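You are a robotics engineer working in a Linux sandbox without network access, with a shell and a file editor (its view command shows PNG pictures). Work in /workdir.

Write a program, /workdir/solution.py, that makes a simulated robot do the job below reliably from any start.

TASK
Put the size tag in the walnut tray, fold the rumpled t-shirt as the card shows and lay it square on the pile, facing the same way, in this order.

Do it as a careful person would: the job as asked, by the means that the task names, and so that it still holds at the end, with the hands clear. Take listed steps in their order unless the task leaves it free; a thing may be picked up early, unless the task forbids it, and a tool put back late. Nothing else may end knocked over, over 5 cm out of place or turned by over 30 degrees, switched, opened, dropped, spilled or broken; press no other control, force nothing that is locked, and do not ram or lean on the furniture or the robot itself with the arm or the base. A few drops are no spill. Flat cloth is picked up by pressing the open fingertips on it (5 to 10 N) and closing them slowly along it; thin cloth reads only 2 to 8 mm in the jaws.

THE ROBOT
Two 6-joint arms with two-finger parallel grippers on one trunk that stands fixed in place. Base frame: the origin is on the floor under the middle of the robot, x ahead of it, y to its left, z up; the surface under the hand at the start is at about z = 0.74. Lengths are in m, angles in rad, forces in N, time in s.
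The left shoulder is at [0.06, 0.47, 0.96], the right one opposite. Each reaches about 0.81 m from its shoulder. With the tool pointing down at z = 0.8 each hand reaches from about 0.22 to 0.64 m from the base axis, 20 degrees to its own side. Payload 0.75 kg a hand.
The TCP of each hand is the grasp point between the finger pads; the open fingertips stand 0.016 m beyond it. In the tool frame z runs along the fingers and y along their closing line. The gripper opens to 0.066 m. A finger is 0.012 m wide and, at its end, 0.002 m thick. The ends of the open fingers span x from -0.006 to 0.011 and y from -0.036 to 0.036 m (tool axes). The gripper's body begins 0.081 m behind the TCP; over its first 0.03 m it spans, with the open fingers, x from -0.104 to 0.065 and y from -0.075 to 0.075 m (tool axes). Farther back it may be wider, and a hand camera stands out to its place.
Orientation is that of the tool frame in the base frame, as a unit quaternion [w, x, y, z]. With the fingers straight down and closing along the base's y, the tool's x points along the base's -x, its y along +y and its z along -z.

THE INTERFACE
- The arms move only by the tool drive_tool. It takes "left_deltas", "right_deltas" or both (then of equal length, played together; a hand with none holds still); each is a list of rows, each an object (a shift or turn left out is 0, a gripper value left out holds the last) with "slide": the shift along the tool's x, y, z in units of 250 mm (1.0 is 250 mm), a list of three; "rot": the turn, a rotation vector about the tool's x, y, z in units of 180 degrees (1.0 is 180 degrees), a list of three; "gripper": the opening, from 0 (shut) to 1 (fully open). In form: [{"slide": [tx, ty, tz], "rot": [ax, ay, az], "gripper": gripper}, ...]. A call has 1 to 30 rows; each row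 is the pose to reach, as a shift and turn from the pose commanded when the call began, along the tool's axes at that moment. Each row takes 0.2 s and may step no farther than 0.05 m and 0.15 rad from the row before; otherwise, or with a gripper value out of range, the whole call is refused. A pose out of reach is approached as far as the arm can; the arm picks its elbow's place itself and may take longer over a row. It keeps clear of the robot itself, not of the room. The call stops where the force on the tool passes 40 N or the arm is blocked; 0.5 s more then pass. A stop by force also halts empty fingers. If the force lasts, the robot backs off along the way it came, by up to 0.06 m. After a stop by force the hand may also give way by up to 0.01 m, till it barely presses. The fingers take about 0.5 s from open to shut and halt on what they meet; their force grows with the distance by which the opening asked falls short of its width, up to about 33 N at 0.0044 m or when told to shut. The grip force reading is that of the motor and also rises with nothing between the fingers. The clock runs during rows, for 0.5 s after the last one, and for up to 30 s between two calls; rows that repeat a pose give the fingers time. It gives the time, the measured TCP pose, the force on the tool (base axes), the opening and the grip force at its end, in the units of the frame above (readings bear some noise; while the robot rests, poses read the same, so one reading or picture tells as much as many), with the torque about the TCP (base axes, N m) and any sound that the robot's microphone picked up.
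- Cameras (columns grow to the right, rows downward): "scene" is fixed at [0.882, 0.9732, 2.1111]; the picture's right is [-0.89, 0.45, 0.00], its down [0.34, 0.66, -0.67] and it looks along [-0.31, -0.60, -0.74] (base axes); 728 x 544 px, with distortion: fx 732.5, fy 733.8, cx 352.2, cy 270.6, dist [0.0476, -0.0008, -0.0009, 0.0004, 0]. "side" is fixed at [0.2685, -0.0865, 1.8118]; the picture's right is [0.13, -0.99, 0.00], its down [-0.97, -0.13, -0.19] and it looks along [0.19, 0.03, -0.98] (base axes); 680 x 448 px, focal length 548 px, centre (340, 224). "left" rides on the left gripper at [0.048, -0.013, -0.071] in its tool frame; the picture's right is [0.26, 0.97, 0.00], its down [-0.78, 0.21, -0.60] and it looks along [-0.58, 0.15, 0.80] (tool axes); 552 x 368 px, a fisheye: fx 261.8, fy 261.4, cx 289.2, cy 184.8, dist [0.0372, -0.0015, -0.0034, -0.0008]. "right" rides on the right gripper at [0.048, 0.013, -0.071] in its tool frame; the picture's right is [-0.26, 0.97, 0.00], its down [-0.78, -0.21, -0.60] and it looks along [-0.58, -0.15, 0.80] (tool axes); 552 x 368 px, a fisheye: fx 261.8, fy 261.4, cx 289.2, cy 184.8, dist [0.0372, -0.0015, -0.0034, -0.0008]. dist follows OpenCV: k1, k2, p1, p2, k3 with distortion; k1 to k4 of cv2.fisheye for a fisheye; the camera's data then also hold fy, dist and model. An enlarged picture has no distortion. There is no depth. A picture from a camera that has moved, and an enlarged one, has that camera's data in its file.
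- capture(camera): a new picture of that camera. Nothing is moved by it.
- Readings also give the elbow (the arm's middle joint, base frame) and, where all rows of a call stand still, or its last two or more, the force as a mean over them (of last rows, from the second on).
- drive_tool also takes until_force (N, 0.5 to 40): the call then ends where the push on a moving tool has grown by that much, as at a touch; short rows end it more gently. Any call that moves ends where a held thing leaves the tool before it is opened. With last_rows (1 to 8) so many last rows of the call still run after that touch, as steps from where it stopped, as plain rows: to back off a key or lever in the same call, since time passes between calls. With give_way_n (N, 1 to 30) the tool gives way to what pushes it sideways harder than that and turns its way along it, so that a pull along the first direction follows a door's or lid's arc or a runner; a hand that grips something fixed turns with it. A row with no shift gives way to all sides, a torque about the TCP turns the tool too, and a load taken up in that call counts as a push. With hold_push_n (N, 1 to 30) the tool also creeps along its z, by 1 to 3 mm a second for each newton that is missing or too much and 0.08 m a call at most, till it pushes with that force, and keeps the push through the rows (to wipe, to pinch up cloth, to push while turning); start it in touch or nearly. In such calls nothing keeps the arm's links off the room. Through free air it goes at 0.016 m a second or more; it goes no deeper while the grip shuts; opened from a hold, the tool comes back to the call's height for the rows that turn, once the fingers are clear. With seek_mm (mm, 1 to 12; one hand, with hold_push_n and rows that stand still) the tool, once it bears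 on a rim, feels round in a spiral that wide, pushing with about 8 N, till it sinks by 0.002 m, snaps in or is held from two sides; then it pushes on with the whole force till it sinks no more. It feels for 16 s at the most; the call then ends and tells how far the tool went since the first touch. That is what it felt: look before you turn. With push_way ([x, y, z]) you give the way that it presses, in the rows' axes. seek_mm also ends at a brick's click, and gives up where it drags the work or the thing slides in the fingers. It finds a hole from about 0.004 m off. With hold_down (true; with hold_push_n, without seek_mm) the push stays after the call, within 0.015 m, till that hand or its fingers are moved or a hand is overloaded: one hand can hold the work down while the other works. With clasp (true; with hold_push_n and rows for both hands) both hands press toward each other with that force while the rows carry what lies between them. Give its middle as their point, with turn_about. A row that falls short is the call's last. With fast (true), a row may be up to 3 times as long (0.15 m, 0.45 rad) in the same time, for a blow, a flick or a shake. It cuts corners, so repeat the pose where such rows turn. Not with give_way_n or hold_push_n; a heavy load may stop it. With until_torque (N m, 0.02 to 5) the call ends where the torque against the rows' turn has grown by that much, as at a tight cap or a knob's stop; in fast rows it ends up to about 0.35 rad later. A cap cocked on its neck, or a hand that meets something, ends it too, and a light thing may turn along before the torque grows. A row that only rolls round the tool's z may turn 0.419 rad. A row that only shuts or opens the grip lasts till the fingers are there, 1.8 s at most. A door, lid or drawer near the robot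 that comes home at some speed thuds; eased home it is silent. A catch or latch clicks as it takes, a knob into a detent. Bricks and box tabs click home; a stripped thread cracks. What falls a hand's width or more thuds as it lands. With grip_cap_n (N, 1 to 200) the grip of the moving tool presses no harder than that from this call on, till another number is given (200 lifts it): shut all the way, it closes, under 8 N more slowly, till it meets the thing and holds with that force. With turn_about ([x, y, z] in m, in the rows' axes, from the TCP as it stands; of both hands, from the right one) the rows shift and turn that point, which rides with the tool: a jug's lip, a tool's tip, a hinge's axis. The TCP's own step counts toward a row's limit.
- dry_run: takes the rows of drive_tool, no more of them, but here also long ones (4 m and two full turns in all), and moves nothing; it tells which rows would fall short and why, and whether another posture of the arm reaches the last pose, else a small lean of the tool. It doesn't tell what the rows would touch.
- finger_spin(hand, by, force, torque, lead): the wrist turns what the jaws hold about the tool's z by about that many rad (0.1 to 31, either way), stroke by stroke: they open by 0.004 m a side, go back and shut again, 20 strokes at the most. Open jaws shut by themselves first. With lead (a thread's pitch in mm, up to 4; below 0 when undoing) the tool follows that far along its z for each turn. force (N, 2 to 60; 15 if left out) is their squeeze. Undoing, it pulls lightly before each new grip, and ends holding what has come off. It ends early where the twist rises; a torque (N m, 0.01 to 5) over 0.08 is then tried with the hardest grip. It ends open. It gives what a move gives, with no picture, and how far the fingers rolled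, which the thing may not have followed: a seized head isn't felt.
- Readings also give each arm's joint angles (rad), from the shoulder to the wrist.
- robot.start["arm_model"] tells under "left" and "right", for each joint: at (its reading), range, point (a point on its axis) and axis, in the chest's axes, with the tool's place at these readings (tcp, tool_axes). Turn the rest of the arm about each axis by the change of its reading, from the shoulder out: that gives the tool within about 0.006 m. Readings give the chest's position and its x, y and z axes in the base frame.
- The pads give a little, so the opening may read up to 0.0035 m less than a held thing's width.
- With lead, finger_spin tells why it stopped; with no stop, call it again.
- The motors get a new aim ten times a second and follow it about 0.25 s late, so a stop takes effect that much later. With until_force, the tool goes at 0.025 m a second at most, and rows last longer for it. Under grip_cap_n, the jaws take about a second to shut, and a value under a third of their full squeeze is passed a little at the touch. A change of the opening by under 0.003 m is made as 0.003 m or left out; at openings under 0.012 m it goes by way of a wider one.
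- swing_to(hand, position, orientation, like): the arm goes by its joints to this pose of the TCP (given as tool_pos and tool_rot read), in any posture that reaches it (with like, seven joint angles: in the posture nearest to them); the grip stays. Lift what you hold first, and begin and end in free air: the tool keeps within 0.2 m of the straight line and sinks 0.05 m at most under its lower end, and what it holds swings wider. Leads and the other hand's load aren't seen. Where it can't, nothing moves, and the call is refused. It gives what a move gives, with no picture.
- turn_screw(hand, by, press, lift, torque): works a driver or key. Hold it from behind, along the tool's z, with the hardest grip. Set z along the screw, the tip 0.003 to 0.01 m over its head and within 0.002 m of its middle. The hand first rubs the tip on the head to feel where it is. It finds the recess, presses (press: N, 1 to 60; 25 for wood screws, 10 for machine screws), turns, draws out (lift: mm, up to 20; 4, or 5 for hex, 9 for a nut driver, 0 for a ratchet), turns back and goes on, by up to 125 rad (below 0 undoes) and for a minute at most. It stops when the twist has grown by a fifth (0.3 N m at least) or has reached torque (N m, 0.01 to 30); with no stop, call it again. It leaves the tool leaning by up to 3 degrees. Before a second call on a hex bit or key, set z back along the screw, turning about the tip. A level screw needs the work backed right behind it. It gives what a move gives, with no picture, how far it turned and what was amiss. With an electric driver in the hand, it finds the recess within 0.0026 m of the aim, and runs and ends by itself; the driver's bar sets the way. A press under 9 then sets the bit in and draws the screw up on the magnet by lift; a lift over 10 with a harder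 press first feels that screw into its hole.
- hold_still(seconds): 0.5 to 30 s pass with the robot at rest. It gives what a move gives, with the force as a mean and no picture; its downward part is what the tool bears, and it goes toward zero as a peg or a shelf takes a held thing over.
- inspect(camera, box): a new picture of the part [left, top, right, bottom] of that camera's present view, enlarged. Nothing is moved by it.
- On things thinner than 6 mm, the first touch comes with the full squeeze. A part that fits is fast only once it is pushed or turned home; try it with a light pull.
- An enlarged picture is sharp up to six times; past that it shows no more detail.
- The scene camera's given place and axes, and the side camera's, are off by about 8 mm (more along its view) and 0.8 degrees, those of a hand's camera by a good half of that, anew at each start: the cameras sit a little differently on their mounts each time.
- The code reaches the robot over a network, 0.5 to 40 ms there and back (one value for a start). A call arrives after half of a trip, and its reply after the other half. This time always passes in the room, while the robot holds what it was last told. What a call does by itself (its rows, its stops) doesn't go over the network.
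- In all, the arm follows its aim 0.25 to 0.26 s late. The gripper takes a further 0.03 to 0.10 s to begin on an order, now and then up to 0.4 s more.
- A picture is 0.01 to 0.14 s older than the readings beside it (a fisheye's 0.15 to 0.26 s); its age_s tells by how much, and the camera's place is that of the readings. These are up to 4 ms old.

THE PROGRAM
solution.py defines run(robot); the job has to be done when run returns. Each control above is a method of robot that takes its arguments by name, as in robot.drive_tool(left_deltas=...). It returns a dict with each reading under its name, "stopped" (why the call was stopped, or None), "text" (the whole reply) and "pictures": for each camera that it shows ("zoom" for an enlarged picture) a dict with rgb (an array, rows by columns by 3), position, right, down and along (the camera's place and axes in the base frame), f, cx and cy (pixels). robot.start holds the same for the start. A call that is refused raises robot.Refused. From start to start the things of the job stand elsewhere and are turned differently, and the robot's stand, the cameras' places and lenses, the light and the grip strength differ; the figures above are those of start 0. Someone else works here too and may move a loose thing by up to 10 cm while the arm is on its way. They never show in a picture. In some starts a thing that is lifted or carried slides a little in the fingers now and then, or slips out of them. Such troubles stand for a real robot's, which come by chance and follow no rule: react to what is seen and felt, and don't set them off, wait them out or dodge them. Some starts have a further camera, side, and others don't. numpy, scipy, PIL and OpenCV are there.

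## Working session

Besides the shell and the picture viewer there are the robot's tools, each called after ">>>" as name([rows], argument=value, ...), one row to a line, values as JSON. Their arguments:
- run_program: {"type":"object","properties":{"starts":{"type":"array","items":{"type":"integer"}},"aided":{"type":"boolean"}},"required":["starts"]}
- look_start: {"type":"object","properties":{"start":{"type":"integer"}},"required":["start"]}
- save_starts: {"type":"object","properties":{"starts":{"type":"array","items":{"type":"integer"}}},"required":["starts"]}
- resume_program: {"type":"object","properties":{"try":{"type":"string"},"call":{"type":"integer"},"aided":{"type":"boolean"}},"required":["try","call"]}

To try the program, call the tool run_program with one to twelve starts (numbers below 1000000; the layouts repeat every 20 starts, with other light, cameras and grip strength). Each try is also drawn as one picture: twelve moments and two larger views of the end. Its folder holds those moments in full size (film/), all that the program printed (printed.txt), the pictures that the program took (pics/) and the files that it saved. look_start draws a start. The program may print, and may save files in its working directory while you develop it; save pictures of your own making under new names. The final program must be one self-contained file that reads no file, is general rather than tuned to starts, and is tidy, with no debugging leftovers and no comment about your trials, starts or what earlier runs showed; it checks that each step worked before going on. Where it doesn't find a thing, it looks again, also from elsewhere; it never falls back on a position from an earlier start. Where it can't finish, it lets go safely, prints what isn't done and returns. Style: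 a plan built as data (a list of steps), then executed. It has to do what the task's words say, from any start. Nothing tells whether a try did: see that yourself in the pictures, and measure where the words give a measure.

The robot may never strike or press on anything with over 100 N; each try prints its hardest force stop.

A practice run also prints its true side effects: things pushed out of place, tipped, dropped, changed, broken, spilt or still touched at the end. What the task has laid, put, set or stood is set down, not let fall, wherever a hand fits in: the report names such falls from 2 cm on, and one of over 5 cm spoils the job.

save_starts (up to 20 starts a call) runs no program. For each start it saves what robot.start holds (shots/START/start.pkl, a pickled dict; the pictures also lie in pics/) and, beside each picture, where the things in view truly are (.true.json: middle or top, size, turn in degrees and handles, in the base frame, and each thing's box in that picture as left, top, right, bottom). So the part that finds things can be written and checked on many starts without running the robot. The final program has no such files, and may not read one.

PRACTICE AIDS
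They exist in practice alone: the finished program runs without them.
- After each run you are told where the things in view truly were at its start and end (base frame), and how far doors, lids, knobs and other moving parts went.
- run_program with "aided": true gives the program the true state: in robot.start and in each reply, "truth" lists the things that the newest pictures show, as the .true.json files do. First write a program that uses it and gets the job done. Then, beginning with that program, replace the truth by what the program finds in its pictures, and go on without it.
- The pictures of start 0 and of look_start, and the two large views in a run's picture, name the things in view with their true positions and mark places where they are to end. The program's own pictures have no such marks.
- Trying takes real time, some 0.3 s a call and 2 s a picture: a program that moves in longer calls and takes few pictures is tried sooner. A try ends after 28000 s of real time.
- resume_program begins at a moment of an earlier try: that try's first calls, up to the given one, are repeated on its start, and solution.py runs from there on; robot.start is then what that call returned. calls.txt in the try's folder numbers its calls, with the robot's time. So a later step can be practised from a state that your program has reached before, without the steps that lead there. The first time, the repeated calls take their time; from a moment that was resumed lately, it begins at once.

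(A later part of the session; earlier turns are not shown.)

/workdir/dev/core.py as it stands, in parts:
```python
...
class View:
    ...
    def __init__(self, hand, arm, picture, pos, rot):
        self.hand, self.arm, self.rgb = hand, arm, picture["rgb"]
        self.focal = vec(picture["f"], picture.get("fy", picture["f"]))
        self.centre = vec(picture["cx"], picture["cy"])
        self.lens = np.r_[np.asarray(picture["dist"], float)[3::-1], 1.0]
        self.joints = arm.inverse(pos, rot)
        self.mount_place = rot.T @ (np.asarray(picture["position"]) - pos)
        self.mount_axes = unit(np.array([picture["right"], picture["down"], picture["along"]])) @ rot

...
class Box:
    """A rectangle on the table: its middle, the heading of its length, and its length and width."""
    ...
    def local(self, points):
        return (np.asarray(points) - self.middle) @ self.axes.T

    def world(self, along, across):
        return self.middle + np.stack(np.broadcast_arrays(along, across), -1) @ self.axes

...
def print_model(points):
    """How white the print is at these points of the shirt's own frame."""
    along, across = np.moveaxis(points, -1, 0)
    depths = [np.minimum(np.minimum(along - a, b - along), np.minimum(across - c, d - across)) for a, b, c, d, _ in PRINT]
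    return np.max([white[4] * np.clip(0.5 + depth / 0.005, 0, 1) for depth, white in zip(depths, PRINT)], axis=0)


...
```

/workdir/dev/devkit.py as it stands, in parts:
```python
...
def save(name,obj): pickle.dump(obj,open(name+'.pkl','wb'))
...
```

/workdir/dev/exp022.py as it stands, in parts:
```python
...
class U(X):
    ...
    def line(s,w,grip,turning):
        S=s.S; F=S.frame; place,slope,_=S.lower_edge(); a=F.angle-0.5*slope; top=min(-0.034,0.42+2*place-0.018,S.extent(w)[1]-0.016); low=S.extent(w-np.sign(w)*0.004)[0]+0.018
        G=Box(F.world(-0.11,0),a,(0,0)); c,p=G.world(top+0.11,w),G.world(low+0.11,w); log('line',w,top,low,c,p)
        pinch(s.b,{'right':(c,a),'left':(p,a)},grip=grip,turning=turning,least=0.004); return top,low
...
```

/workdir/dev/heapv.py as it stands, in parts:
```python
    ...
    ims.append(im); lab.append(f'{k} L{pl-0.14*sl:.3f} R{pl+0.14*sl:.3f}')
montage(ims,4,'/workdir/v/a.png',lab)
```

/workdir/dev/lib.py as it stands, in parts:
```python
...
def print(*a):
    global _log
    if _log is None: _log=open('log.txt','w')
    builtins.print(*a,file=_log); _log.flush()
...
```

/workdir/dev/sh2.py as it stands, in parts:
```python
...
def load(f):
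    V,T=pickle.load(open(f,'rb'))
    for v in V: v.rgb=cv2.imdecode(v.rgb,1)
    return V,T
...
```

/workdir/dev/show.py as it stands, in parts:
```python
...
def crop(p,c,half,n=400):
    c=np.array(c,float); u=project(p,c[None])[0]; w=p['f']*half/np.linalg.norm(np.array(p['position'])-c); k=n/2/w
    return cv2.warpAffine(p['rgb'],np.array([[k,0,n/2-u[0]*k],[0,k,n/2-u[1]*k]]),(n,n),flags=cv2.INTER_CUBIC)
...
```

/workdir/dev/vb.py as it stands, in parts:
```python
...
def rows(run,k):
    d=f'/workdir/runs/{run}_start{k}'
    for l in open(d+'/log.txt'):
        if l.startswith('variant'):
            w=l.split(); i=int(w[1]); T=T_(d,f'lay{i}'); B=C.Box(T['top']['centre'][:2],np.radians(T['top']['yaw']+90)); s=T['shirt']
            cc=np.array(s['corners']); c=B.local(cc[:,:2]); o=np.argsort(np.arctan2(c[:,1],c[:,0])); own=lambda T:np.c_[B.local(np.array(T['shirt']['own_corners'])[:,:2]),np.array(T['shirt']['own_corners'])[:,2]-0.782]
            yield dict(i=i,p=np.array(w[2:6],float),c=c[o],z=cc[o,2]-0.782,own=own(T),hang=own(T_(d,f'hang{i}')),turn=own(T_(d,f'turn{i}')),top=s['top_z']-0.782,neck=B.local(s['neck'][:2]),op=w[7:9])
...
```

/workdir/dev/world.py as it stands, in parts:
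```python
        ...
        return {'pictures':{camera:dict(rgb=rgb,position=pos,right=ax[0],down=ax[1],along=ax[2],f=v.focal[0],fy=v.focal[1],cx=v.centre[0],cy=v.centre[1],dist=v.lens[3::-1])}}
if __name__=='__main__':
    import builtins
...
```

```bash
cd /workdir/dev; cat > pk2.py <<'E'
"""packets of unaided runs, rectified by their print (camera pose refitted), with a centimetre scale in the shirt's frame"""
import sys,glob,json,numpy as np,cv2
from PIL import Image
from scipy.optimize import least_squares
from scipy.spatial.transform import Rotation as Ro
import core as C
Z=0.803
def proj(J,P,x=np.zeros(6)):
    A=np.array([J['right'],J['down'],J['along']]); A=A@Ro.from_rotvec(x[:3]).as_matrix()
    q=(P-np.array(J['position'])-x[3:])@A.T; r=np.hypot(q[...,0],q[...,1])+1e-9; t=np.arctan2(r,q[...,2]); k=J['dist']
    d=t*(1+k[0]*t**2+k[1]*t**4+k[2]*t**6+k[3]*t**8)/r
    return np.float32(J['cx']+J['f']*q[...,0]*d),np.float32(J['cy']+J['fy']*q[...,1]*d)
def P3(xy,z): return np.concatenate([xy,np.full(xy.shape[:-1]+(1,),z)],-1)
def ink_of(im):
    f=np.float32(im)+5; g=(f[...,1]-f[...,0])/f[...,1]; green=g>0.18
    m=cv2.morphologyEx(np.uint8(green),cv2.MORPH_CLOSE,np.ones((15,15))); m=cv2.erode(m,np.ones((3,3)))
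    if green.sum()<100: return g*0
    g0=np.median(g[green]); return np.float32(np.clip((0.85*g0-g)/(0.6*g0),0,1)*m)
def fit(f,Z=Z):
    J=json.load(open(f[:-3]+'json')); im=np.array(Image.open(f).convert('RGB')); c=0.002
    xy=np.dstack(np.mgrid[0.15:0.8:c,-0.65:0.45:c]); top=cv2.remap(im,*proj(J,P3(xy,Z)),1); ink=ink_of(top)
    off=np.dstack(np.mgrid[-40:41,-40:41])*c; best=(-1,)
    for a in np.arange(0,2*np.pi,np.pi/24):
        M=cv2.filter2D(ink,-1,np.float32(C.print_model(C.Box((0,0),a).local(off)+C.PRINT_MIDDLE)-0.3),borderType=0)
        if M.max()>best[0]: best=(M.max(),xy[np.unravel_index(M.argmax(),M.shape)],a)
    B=C.Box(best[1],best[2]); pts=np.dstack(np.mgrid[-0.064:0.062:c,-0.058:0.059:c]); model=C.print_model(pts+C.PRINT_MIDDLE)
    I=cv2.GaussianBlur(ink_of(im),(0,0),0.8)
    from scipy.ndimage import map_coordinates as mc
    def seen(x): u,v=proj(J,P3(B.world(pts[...,0],pts[...,1]),Z),x); return mc(I,[v,u],order=1)
    x=least_squares(lambda y:np.r_[(seen(y-1)-model).ravel(),(y-1)[:2]*25,(y-1)[5]*60,(y-1)[3:5]*5],np.ones(6),diff_step=0.001,max_nfev=30).x-1
    s=seen(x); match=np.corrcoef(s.ravel(),model.ravel())[0,1]; cell=0.0008
    g=np.dstack(np.mgrid[0.16:-0.16:-cell,0.15:-0.15:-cell]); out=cv2.remap(im,*proj(J,P3(B.world(g[...,0],g[...,1]),Z),x),2)
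    d=np.linalg.norm(np.array(J['position'])[:2]-best[1]); dark=(out.max(2)<45)[40:-40,40:-40].mean()
    return out,match,d,dark,cell
def draw(out,cell,label):
    out=np.ascontiguousarray(np.uint8(np.clip(out*(190/np.percentile(out,92)),0,255))); H,W=out.shape[:2]
    for a in (0.11,-0.11):
        for c in (-0.09,0,0.09): cv2.drawMarker(out,(int(W/2-c/cell),int(H/2-a/cell)),(255,60,60),0,11,1)
    for i in range(-15,16): cv2.line(out,(0,int(H/2-i*0.01/cell)),(10 if i%5 else 20,int(H/2-i*0.01/cell)),(0,0,255),1); cv2.line(out,(int(W/2-i*0.01/cell),H),(int(W/2-i*0.01/cell),H-(10 if i%5 else 20)),(0,0,255),1)
    cv2.putText(out,label,(22,14),0,0.45,(255,255,0),1); return out
if __name__=='__main__':
    ims=[]
    for k in sys.argv[2:]:
        F=sorted(glob.glob(f'/workdir/runs/{sys.argv[1]}_start{k}/pics/*_right.png'))[-7:]; R=[]
        for f in F:
            out,m,d,dark,cell=fit(f); R.append((m-0.7*d-1.5*dark,out,f.split('/')[-1][:3],m))
        R.sort(key=lambda r:-r[0])
        for r in R[:2]: ims.append(draw(r[1],cell,f'{k} pic {r[2]} m{r[3]:.2f}'))
    while len(ims)%4: ims.append(ims[0]*0)
    Image.fromarray(np.vstack([np.hstack(ims[i:i+4]) for i in range(0,len(ims),4)])).save('/workdir/v/a.png')
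E
time python3 pk2.py 032 260 261 262 263 264 265 266 267 268 269
```

```text
real	3m4.798s
user	3m12.921s
sys	0m2.298s
```

View /workdir/v/a.png

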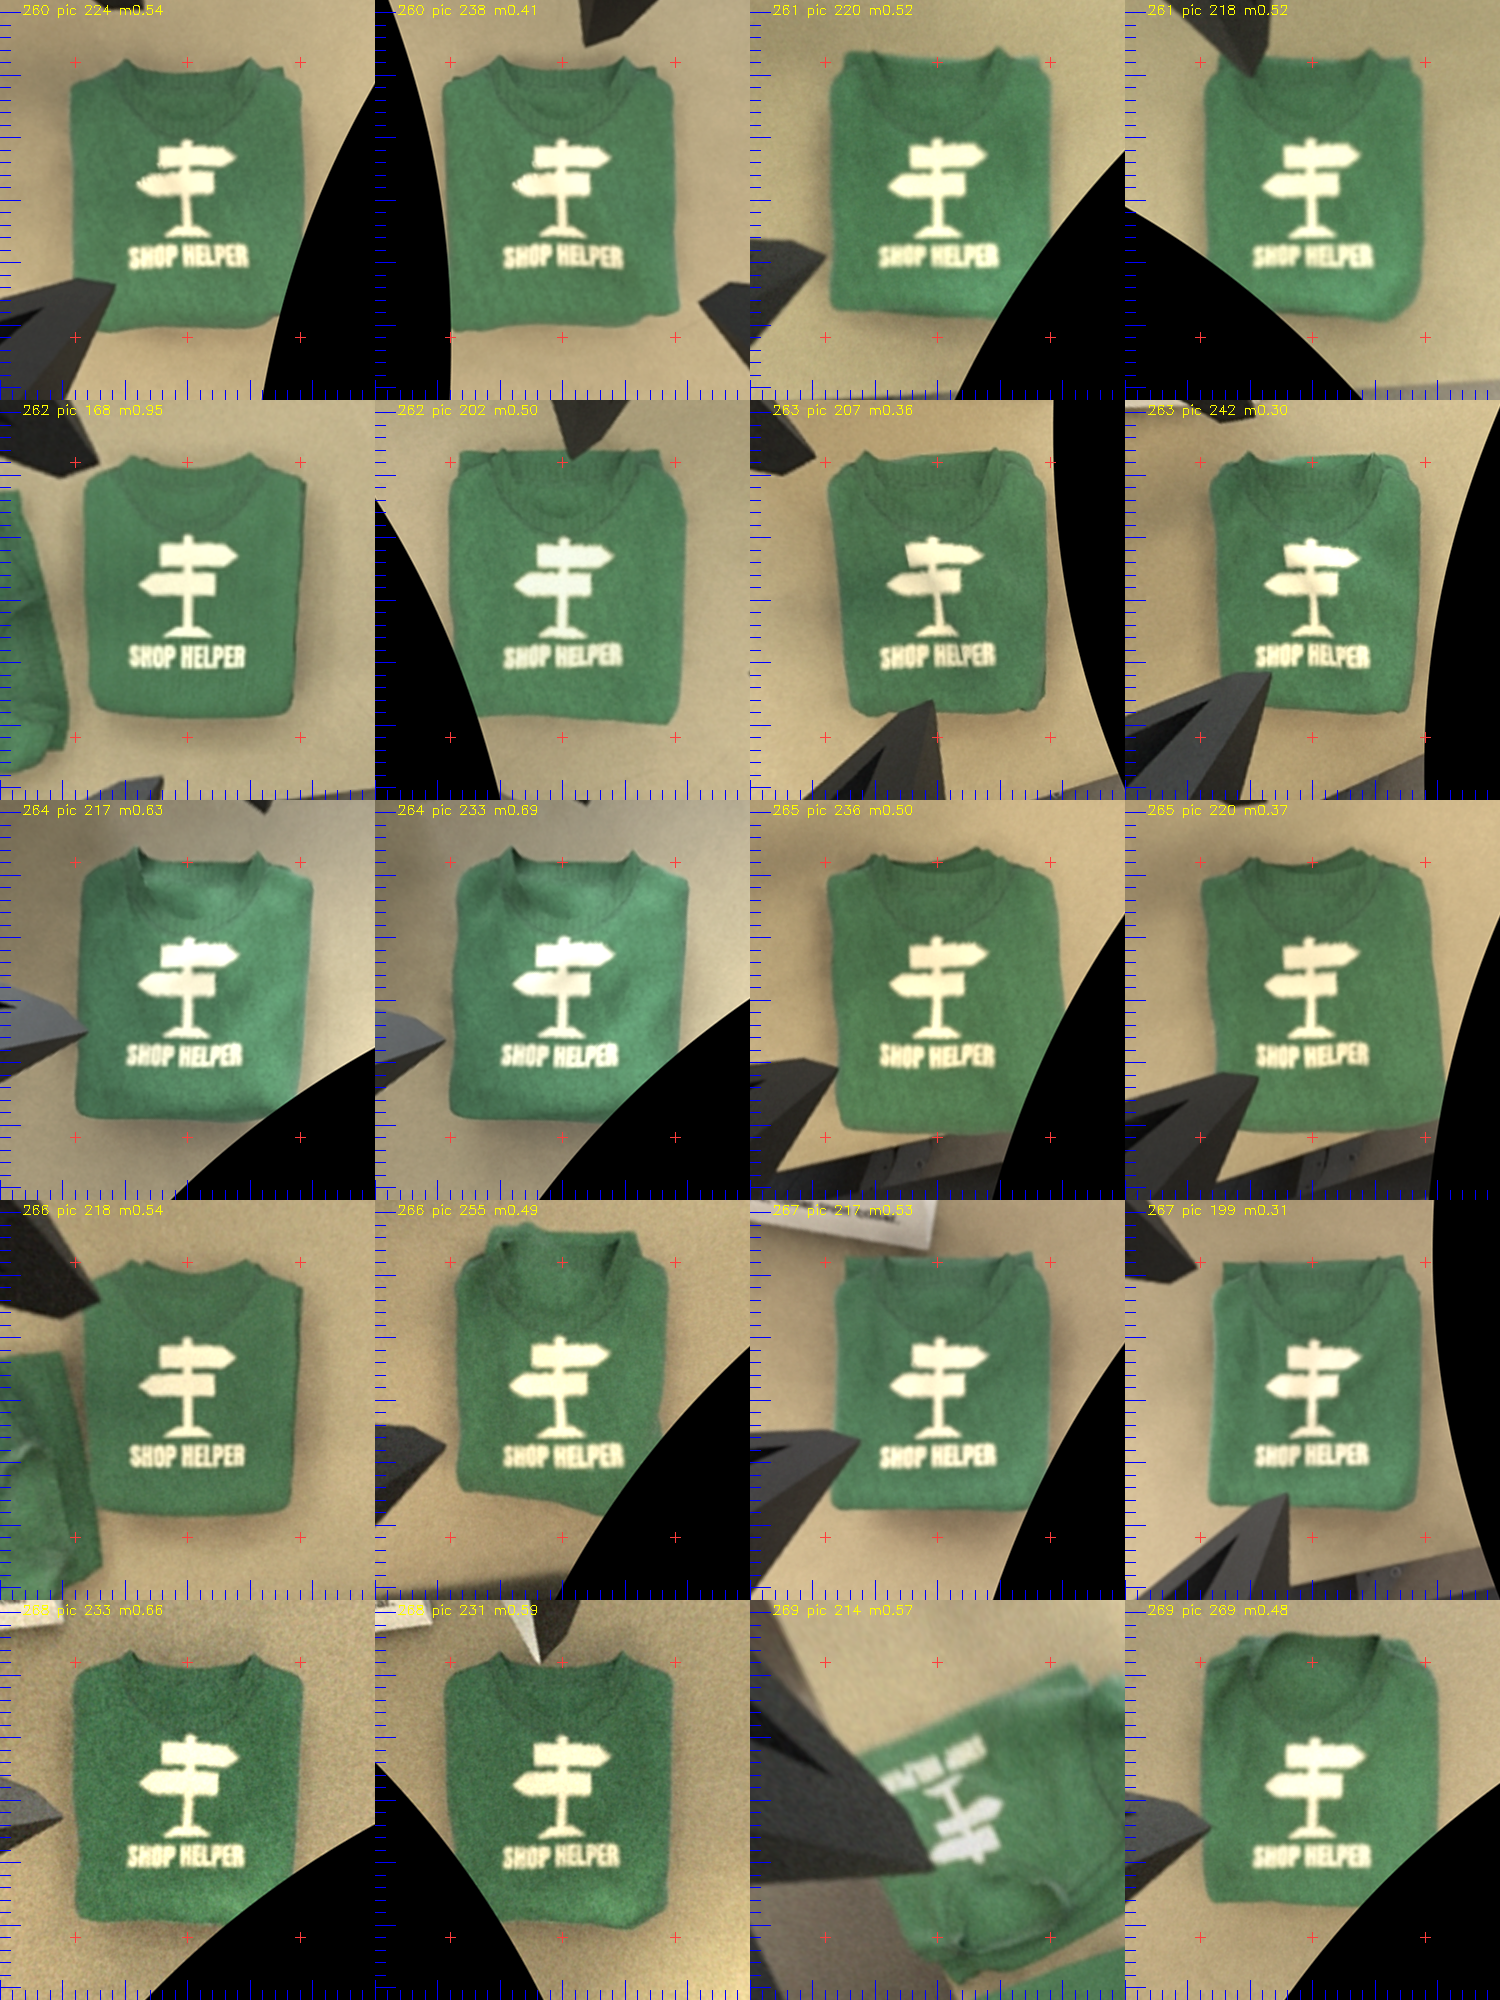

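```bash
cd /workdir/dev; cat > /tmp/h.py <<'E'
import sys,glob,json,numpy as np,cv2
from PIL import Image
from pk2 import proj,P3
rows=[]
for k in sys.argv[1:]:
    r=f'/workdir/runs/032_start{k}'; T=[l.split()[1] for l in open(r+'/calls.txt') if 'capture' in l]
    F=[f for f in sorted(glob.glob(r+'/pics/*.png')) if not f.split('/')[-1].startswith('000')]
    print(k,len(T),len(F),[(f.split('/')[-1][:5],t) for f,t in zip(F,T)])
E
PYTHONPATH=. python3 /tmp/h.py 265 266
```

```text
Traceback (most recent call last):
  File "/tmp/h.py", line 1, in <module>
    import sys,glob,json,numpy as np,cv2
ModuleNotFoundError: No module named 'cv2'
```

```bash
cd /workdir/dev; cp /tmp/h.py hh.py; python3 hh.py 265 266
```

```text
265 63 63 [('002_l', '1.9'), ('003_r', '2.0'), ('005_l', '3.7'), ('006_r', '3.8'), ('009_l', '5.5'), ('010_r', '5.6'), ('012_l', '7.8'), ('013_r', '7.8'), ('015_l', '9.3'), ('016_r', '9.3'), ('019_l', '11.5'), ('020_r', '11.6'), ('022_l', '13.3'), ('023_r', '13.4'), ('025_l', '14.9'), ('026_r', '14.9'), ('029_l', '16.7'), ('030_r', '16.8'), ('033_r', '41.5'), ('035_r', '45.0'), ('038_r', '49.9'), ('050_l', '67.3'), ('053_l', '70.8'), ('064_l', '86.1'), ('067_l', '89.5'), ('069_l', '92.0'), ('070_r', '92.0'), ('072_l', '94.0'), ('073_r', '94.0'), ('090_l', '124.8'), ('091_r', '124.8'), ('093_l', '126.4'), ('094_r', '126.4'), ('108_l', '151.3'), ('109_r', '151.4'), ('111_l', '153.0'), ('112_r', '153.1'), ('132_l', '196.2'), ('133_r', '196.2'), ('135_l', '197.8'), ('136_r', '197.8'), ('139_r', '201.9'), ('141_r', '205.3'), ('156_r', '228.0'), ('158_r', '231.5'), ('172_r', '249.4'), ('174_r', '252.9'), ('177_l', '257.7'), ('178_r', '257.7'), ('180_l', '259.4'), ('181_r', '259.4'), ('201_r', '300.7'), ('203_r', '304.1'), ('217_r', '324.9'), ('220_r', '328.4'),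 ('234_r', '349.2'), ('236_r', '352.7'), ('253_r', '375.7'), ('255_r', '379.1'), ('257_l', '382.1'), ('260_l', '385.5'), ('269_l', '397.7'), ('271_l', '401.2')]
266 80 80 [('002_l', '1.6'), ('003_r', '1.7'), ('005_l', '3.5'), ('006_r', '3.5'), ('009_l', '5.3'), ('010_r', '5.4'), ('012_l', '7.6'), ('013_r', '7.6'), ('015_l', '9.2'), ('016_r', '9.2'), ('019_l', '11.5'), ('020_r', '11.5'), ('022_l', '13.3'), ('023_r', '13.3'), ('025_l', '14.9'), ('026_r', '14.9'), ('029_l', '16.7'), ('030_r', '16.8'), ('033_r', '39.4'), ('045_l', '55.0'), ('047_l', '58.4'), ('050_l', '60.8'), ('062_l', '76.1'), ('064_l', '79.6'), ('075_l', '90.5'), ('077_l', '94.0'), ('080_l', '96.2'), ('081_r', '96.3'), ('083_l', '98.1'), ('084_r', '98.1'), ('086_l', '99.9'), ('087_r', '100.0'), ('090_l', '102.2'), ('091_r', '102.2'), ('093_l', '103.8'), ('094_r', '103.8'), ('096_l', '106.0'), ('097_r', '106.1'), ('100_l', '107.9'), ('101_r', '107.9'), ('103_l', '109.5'), ('104_r', '109.5'), ('106_l', '111.3'), ('107_r', '111.4'), ('117_l', '122.7'), ('119_l', '126.1'), ('130_l', '138.6'), ('132_l', '142.1'), ('134_l', '144.6'), ('135_r', '144.7'), ('138_l', '146.3'), ('139_r', '146.3'), ('155_l', '170.8'), ('156_r', '170.8'), ('158_l', '172.4'), ('159_r', '172.4'), ('172_l', '196.7'), ('173_r', '196.7'), ('176_l', '198.3'), ('177_r', '198.3'), ('190_l', '232.3'), ('191_r', '232.3'), ('193_l', '234.0'), ('194_r', '234.0'), ('196_r', '237.7'), ('199_r', '241.2'), ('213_r', '259.2'), ('215_r', '262.7'), ('217_l', '267.6'), ('218_r', '267.6'), ('221_l', '269.3'), ('222_r', '269.3'), ('237_r', '304.4'), ('239_r', '307.8'), ('253_r', '327.0'), ('255_r', '330.5'), ('257_l', '333.5'), ('259_l', '336.9'), ('269_l', '348.1'), ('271_l', '351.6')]
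```

```bash
cd /workdir/dev; cat > hh.py <<'E'
import sys,glob,json,numpy as np,cv2
from PIL import Image
from pk2 import proj,P3
def top(k,n,z=0.75):
    f=glob.glob(f'/workdir/runs/032_start{k}/pics/{n:03d}_*.png')[0]; J=json.load(open(f[:-3]+'json')); im=np.array(Image.open(f).convert('RGB')); c=0.0016
    xy=np.dstack(np.mgrid[0.8:0.16:-c,0.36:-0.36:-c]); o=cv2.remap(im,*proj(J,P3(xy,z)),1); o=np.ascontiguousarray(np.uint8(np.clip(o*1.25,0,255))); cv2.putText(o,f'{k} {f.split("/")[-1]}',(4,14),0,0.5,(255,255,0),1); return o
R=[[top(265,n) for n in (90,108,132,177)],[top(265,n) for n in (94,112,181,203)],[top(266,n) for n in (155,172,190,217)],[top(266,n) for n in (159,177,237,239)]]
Image.fromarray(np.vstack([np.hstack(r) for r in R])).save('/workdir/v/a.png')
E
python3 hh.py; sed -n 108,172p /workdir/runs/032_start265/calls.txt | cut -c1-120 | head -70
```

```text
108 190.3 s drive_tool
109 196.2 s drive_tool
110 196.2 s capture
111 196.2 s capture
112 197.8 s drive_tool
113 197.8 s capture
114 197.8 s capture
115 201.9 s drive_tool
116 201.9 s capture
117 205.3 s drive_tool
118 205.3 s capture
119 213.8 s drive_tool
120 214.9 s drive_tool
121 215.9 s drive_tool
122 216.6 s drive_tool
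123 217.4 s drive_tool
124 218.3 s drive_tool
125 219.4 s drive_tool
126 220.3 s drive_tool
127 221.4 s drive_tool
128 222.6 s drive_tool
129 224.0 s drive_tool
130 228.0 s drive_tool
131 228.0 s capture
132 231.5 s drive_tool
133 231.5 s capture
134 237.4 s drive_tool
135 238.6 s drive_tool
136 239.7 s drive_tool
137 240.5 s drive_tool
138 241.2 s drive_tool
139 242.2 s drive_tool
140 243.1 s drive_tool
141 244.0 s drive_tool
142 245.2 s drive_tool
143 246.3 s drive_tool
144 247.7 s drive_tool
145 249.4 s drive_tool
146 249.4 s capture
147 252.9 s drive_tool
148 252.9 s capture
149 257.7 s drive_tool
150 257.7 s capture
151 257.7 s capture
152 259.4 s drive_tool
153 259.4 s capture
154 259.4 s capture
155 263.3 s drive_tool
156 264.7 s drive_tool
157 265.6 s drive_tool
158 271.1 s drive_tool
159 272.3 s drive_tool
160 273.2 s drive_tool
161 274.4 s drive_tool
162 275.3 s drive_tool
163 277.2 s drive_tool
164 278.4 s drive_tool
165 285.4 s drive_tool
166 293.2 s drive_tool
167 294.9 s drive_tool
168 295.8 s drive_tool
169 296.7 s drive_tool
170 297.9 s drive_tool
171 300.7 s drive_tool
172 300.7 s capture
```

View /workdir/v/a.png

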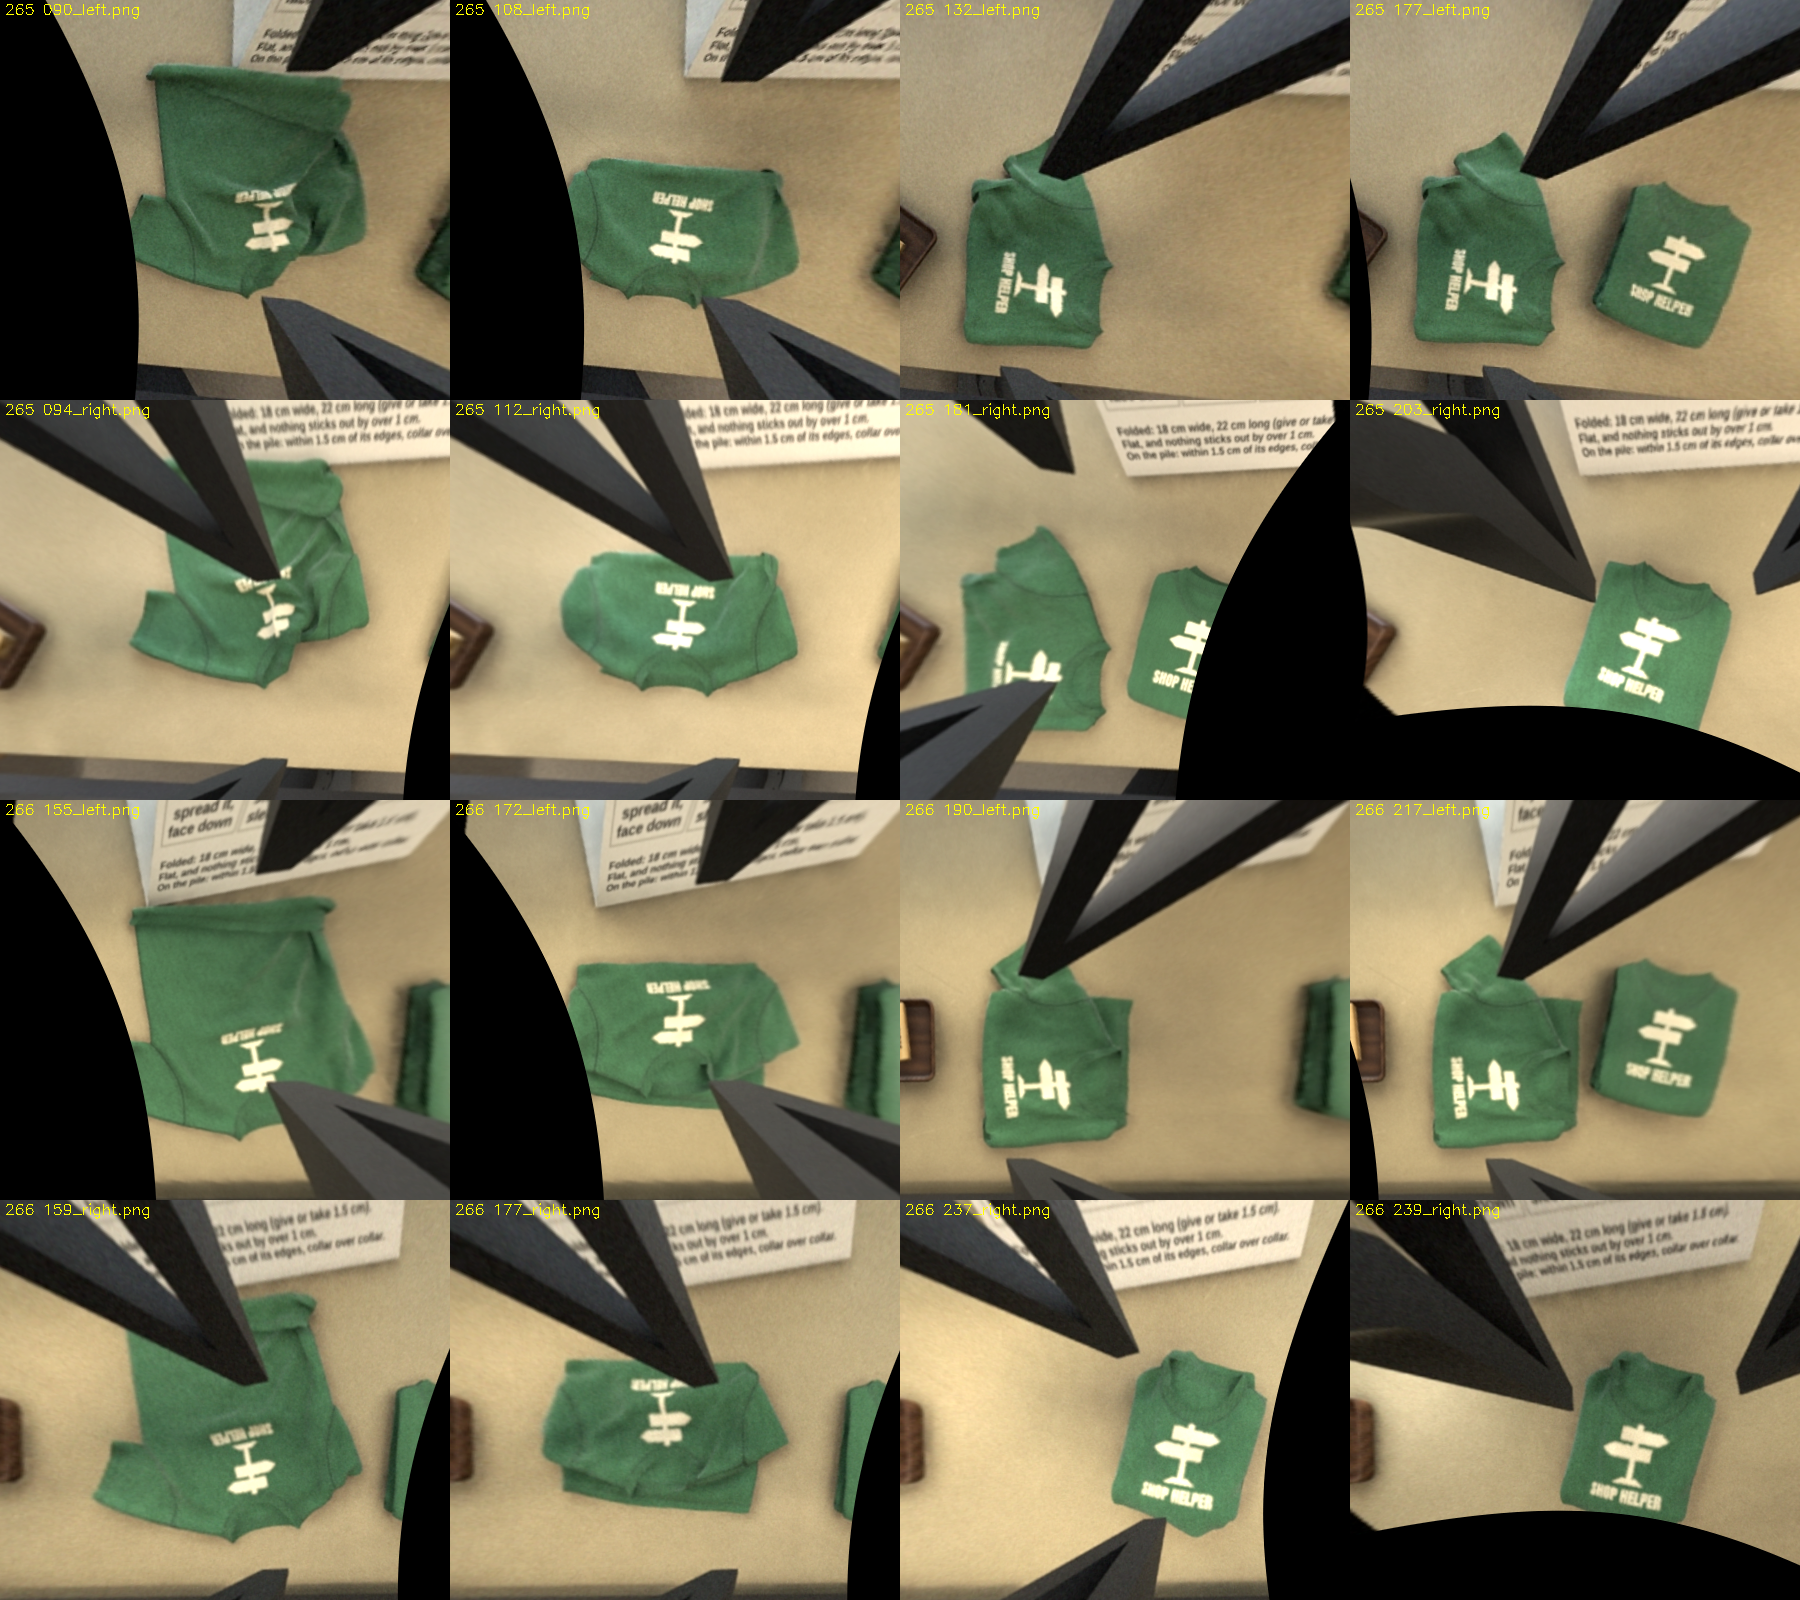

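```bash
cd /workdir/dev; cat > hh2.py <<'E'
import sys,glob,json,numpy as np,cv2
from PIL import Image
from pk2 import proj,P3,ink_of
def top(run,k,f,z=0.80,c=0.0009):
    J=json.load(open(f[:-3]+'json')); im=np.array(Image.open(f).convert('RGB'))
    xy=np.dstack(np.mgrid[0.8:0.16:-0.004,0.4:-0.65:-0.004]); o=np.float32(cv2.remap(im,*proj(J,P3(xy,z)),1))+5; g=np.float32((o[...,1]-o[...,0])/o[...,1]>0.2)*(o[...,1]>45)
    m=xy[np.unravel_index(cv2.GaussianBlur(g,(0,0),14).argmax(),g.shape)]
    xy=m+np.dstack(np.mgrid[0.18:-0.18:-c,0.17:-0.17:-c]); o=cv2.remap(im,*proj(J,P3(xy,z)),2); o=np.ascontiguousarray(np.uint8(np.clip(o*(190/np.percentile(o,90)),0,255))); cv2.putText(o,f'{k} {f.split("/")[-1]}',(4,14),0,0.5,(255,255,0),1); return o
if __name__=='__main__':
    run=sys.argv[1]; R=[]
    for k in sys.argv[2:]:
        r=f'/workdir/runs/{run}_start{k}'; F=[f for f in sorted(glob.glob(r+'/pics/*.png')) if not f.split('/')[-1].startswith('000')]
        last=max(i for i in range(len(F)-1) if 'left' in F[i] and 'right' in F[i+1] and int(F[i+1].split('/')[-1][:3])-int(F[i].split('/')[-1][:3])==1)
        G=[f for f in F[last+2:] if 'right' in f]; G=G[:2]+G[-2:]; R.append(np.hstack([top(run,k,f) for f in G]))
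    Image.fromarray(np.vstack(R)).save('/workdir/v/a.png')
E
python3 hh2.py 032 266 263 269 267 261; python3 - <<'E'
from PIL import Image
import glob
W=Image.new('RGB',(1280,800))
F=sorted(glob.glob('/workdir/runs/032_start266/film/*'))[-3:]
for i,f in enumerate(F): W.paste(Image.open(f),(640*(i%2),400*(i//2)))
W.paste(Image.open('/workdir/runs/032_start266/film.png').crop((640,600,1280,1000)),(640,400)); W.save('/workdir/v/b.png')
E
```

```text
(no output)
```

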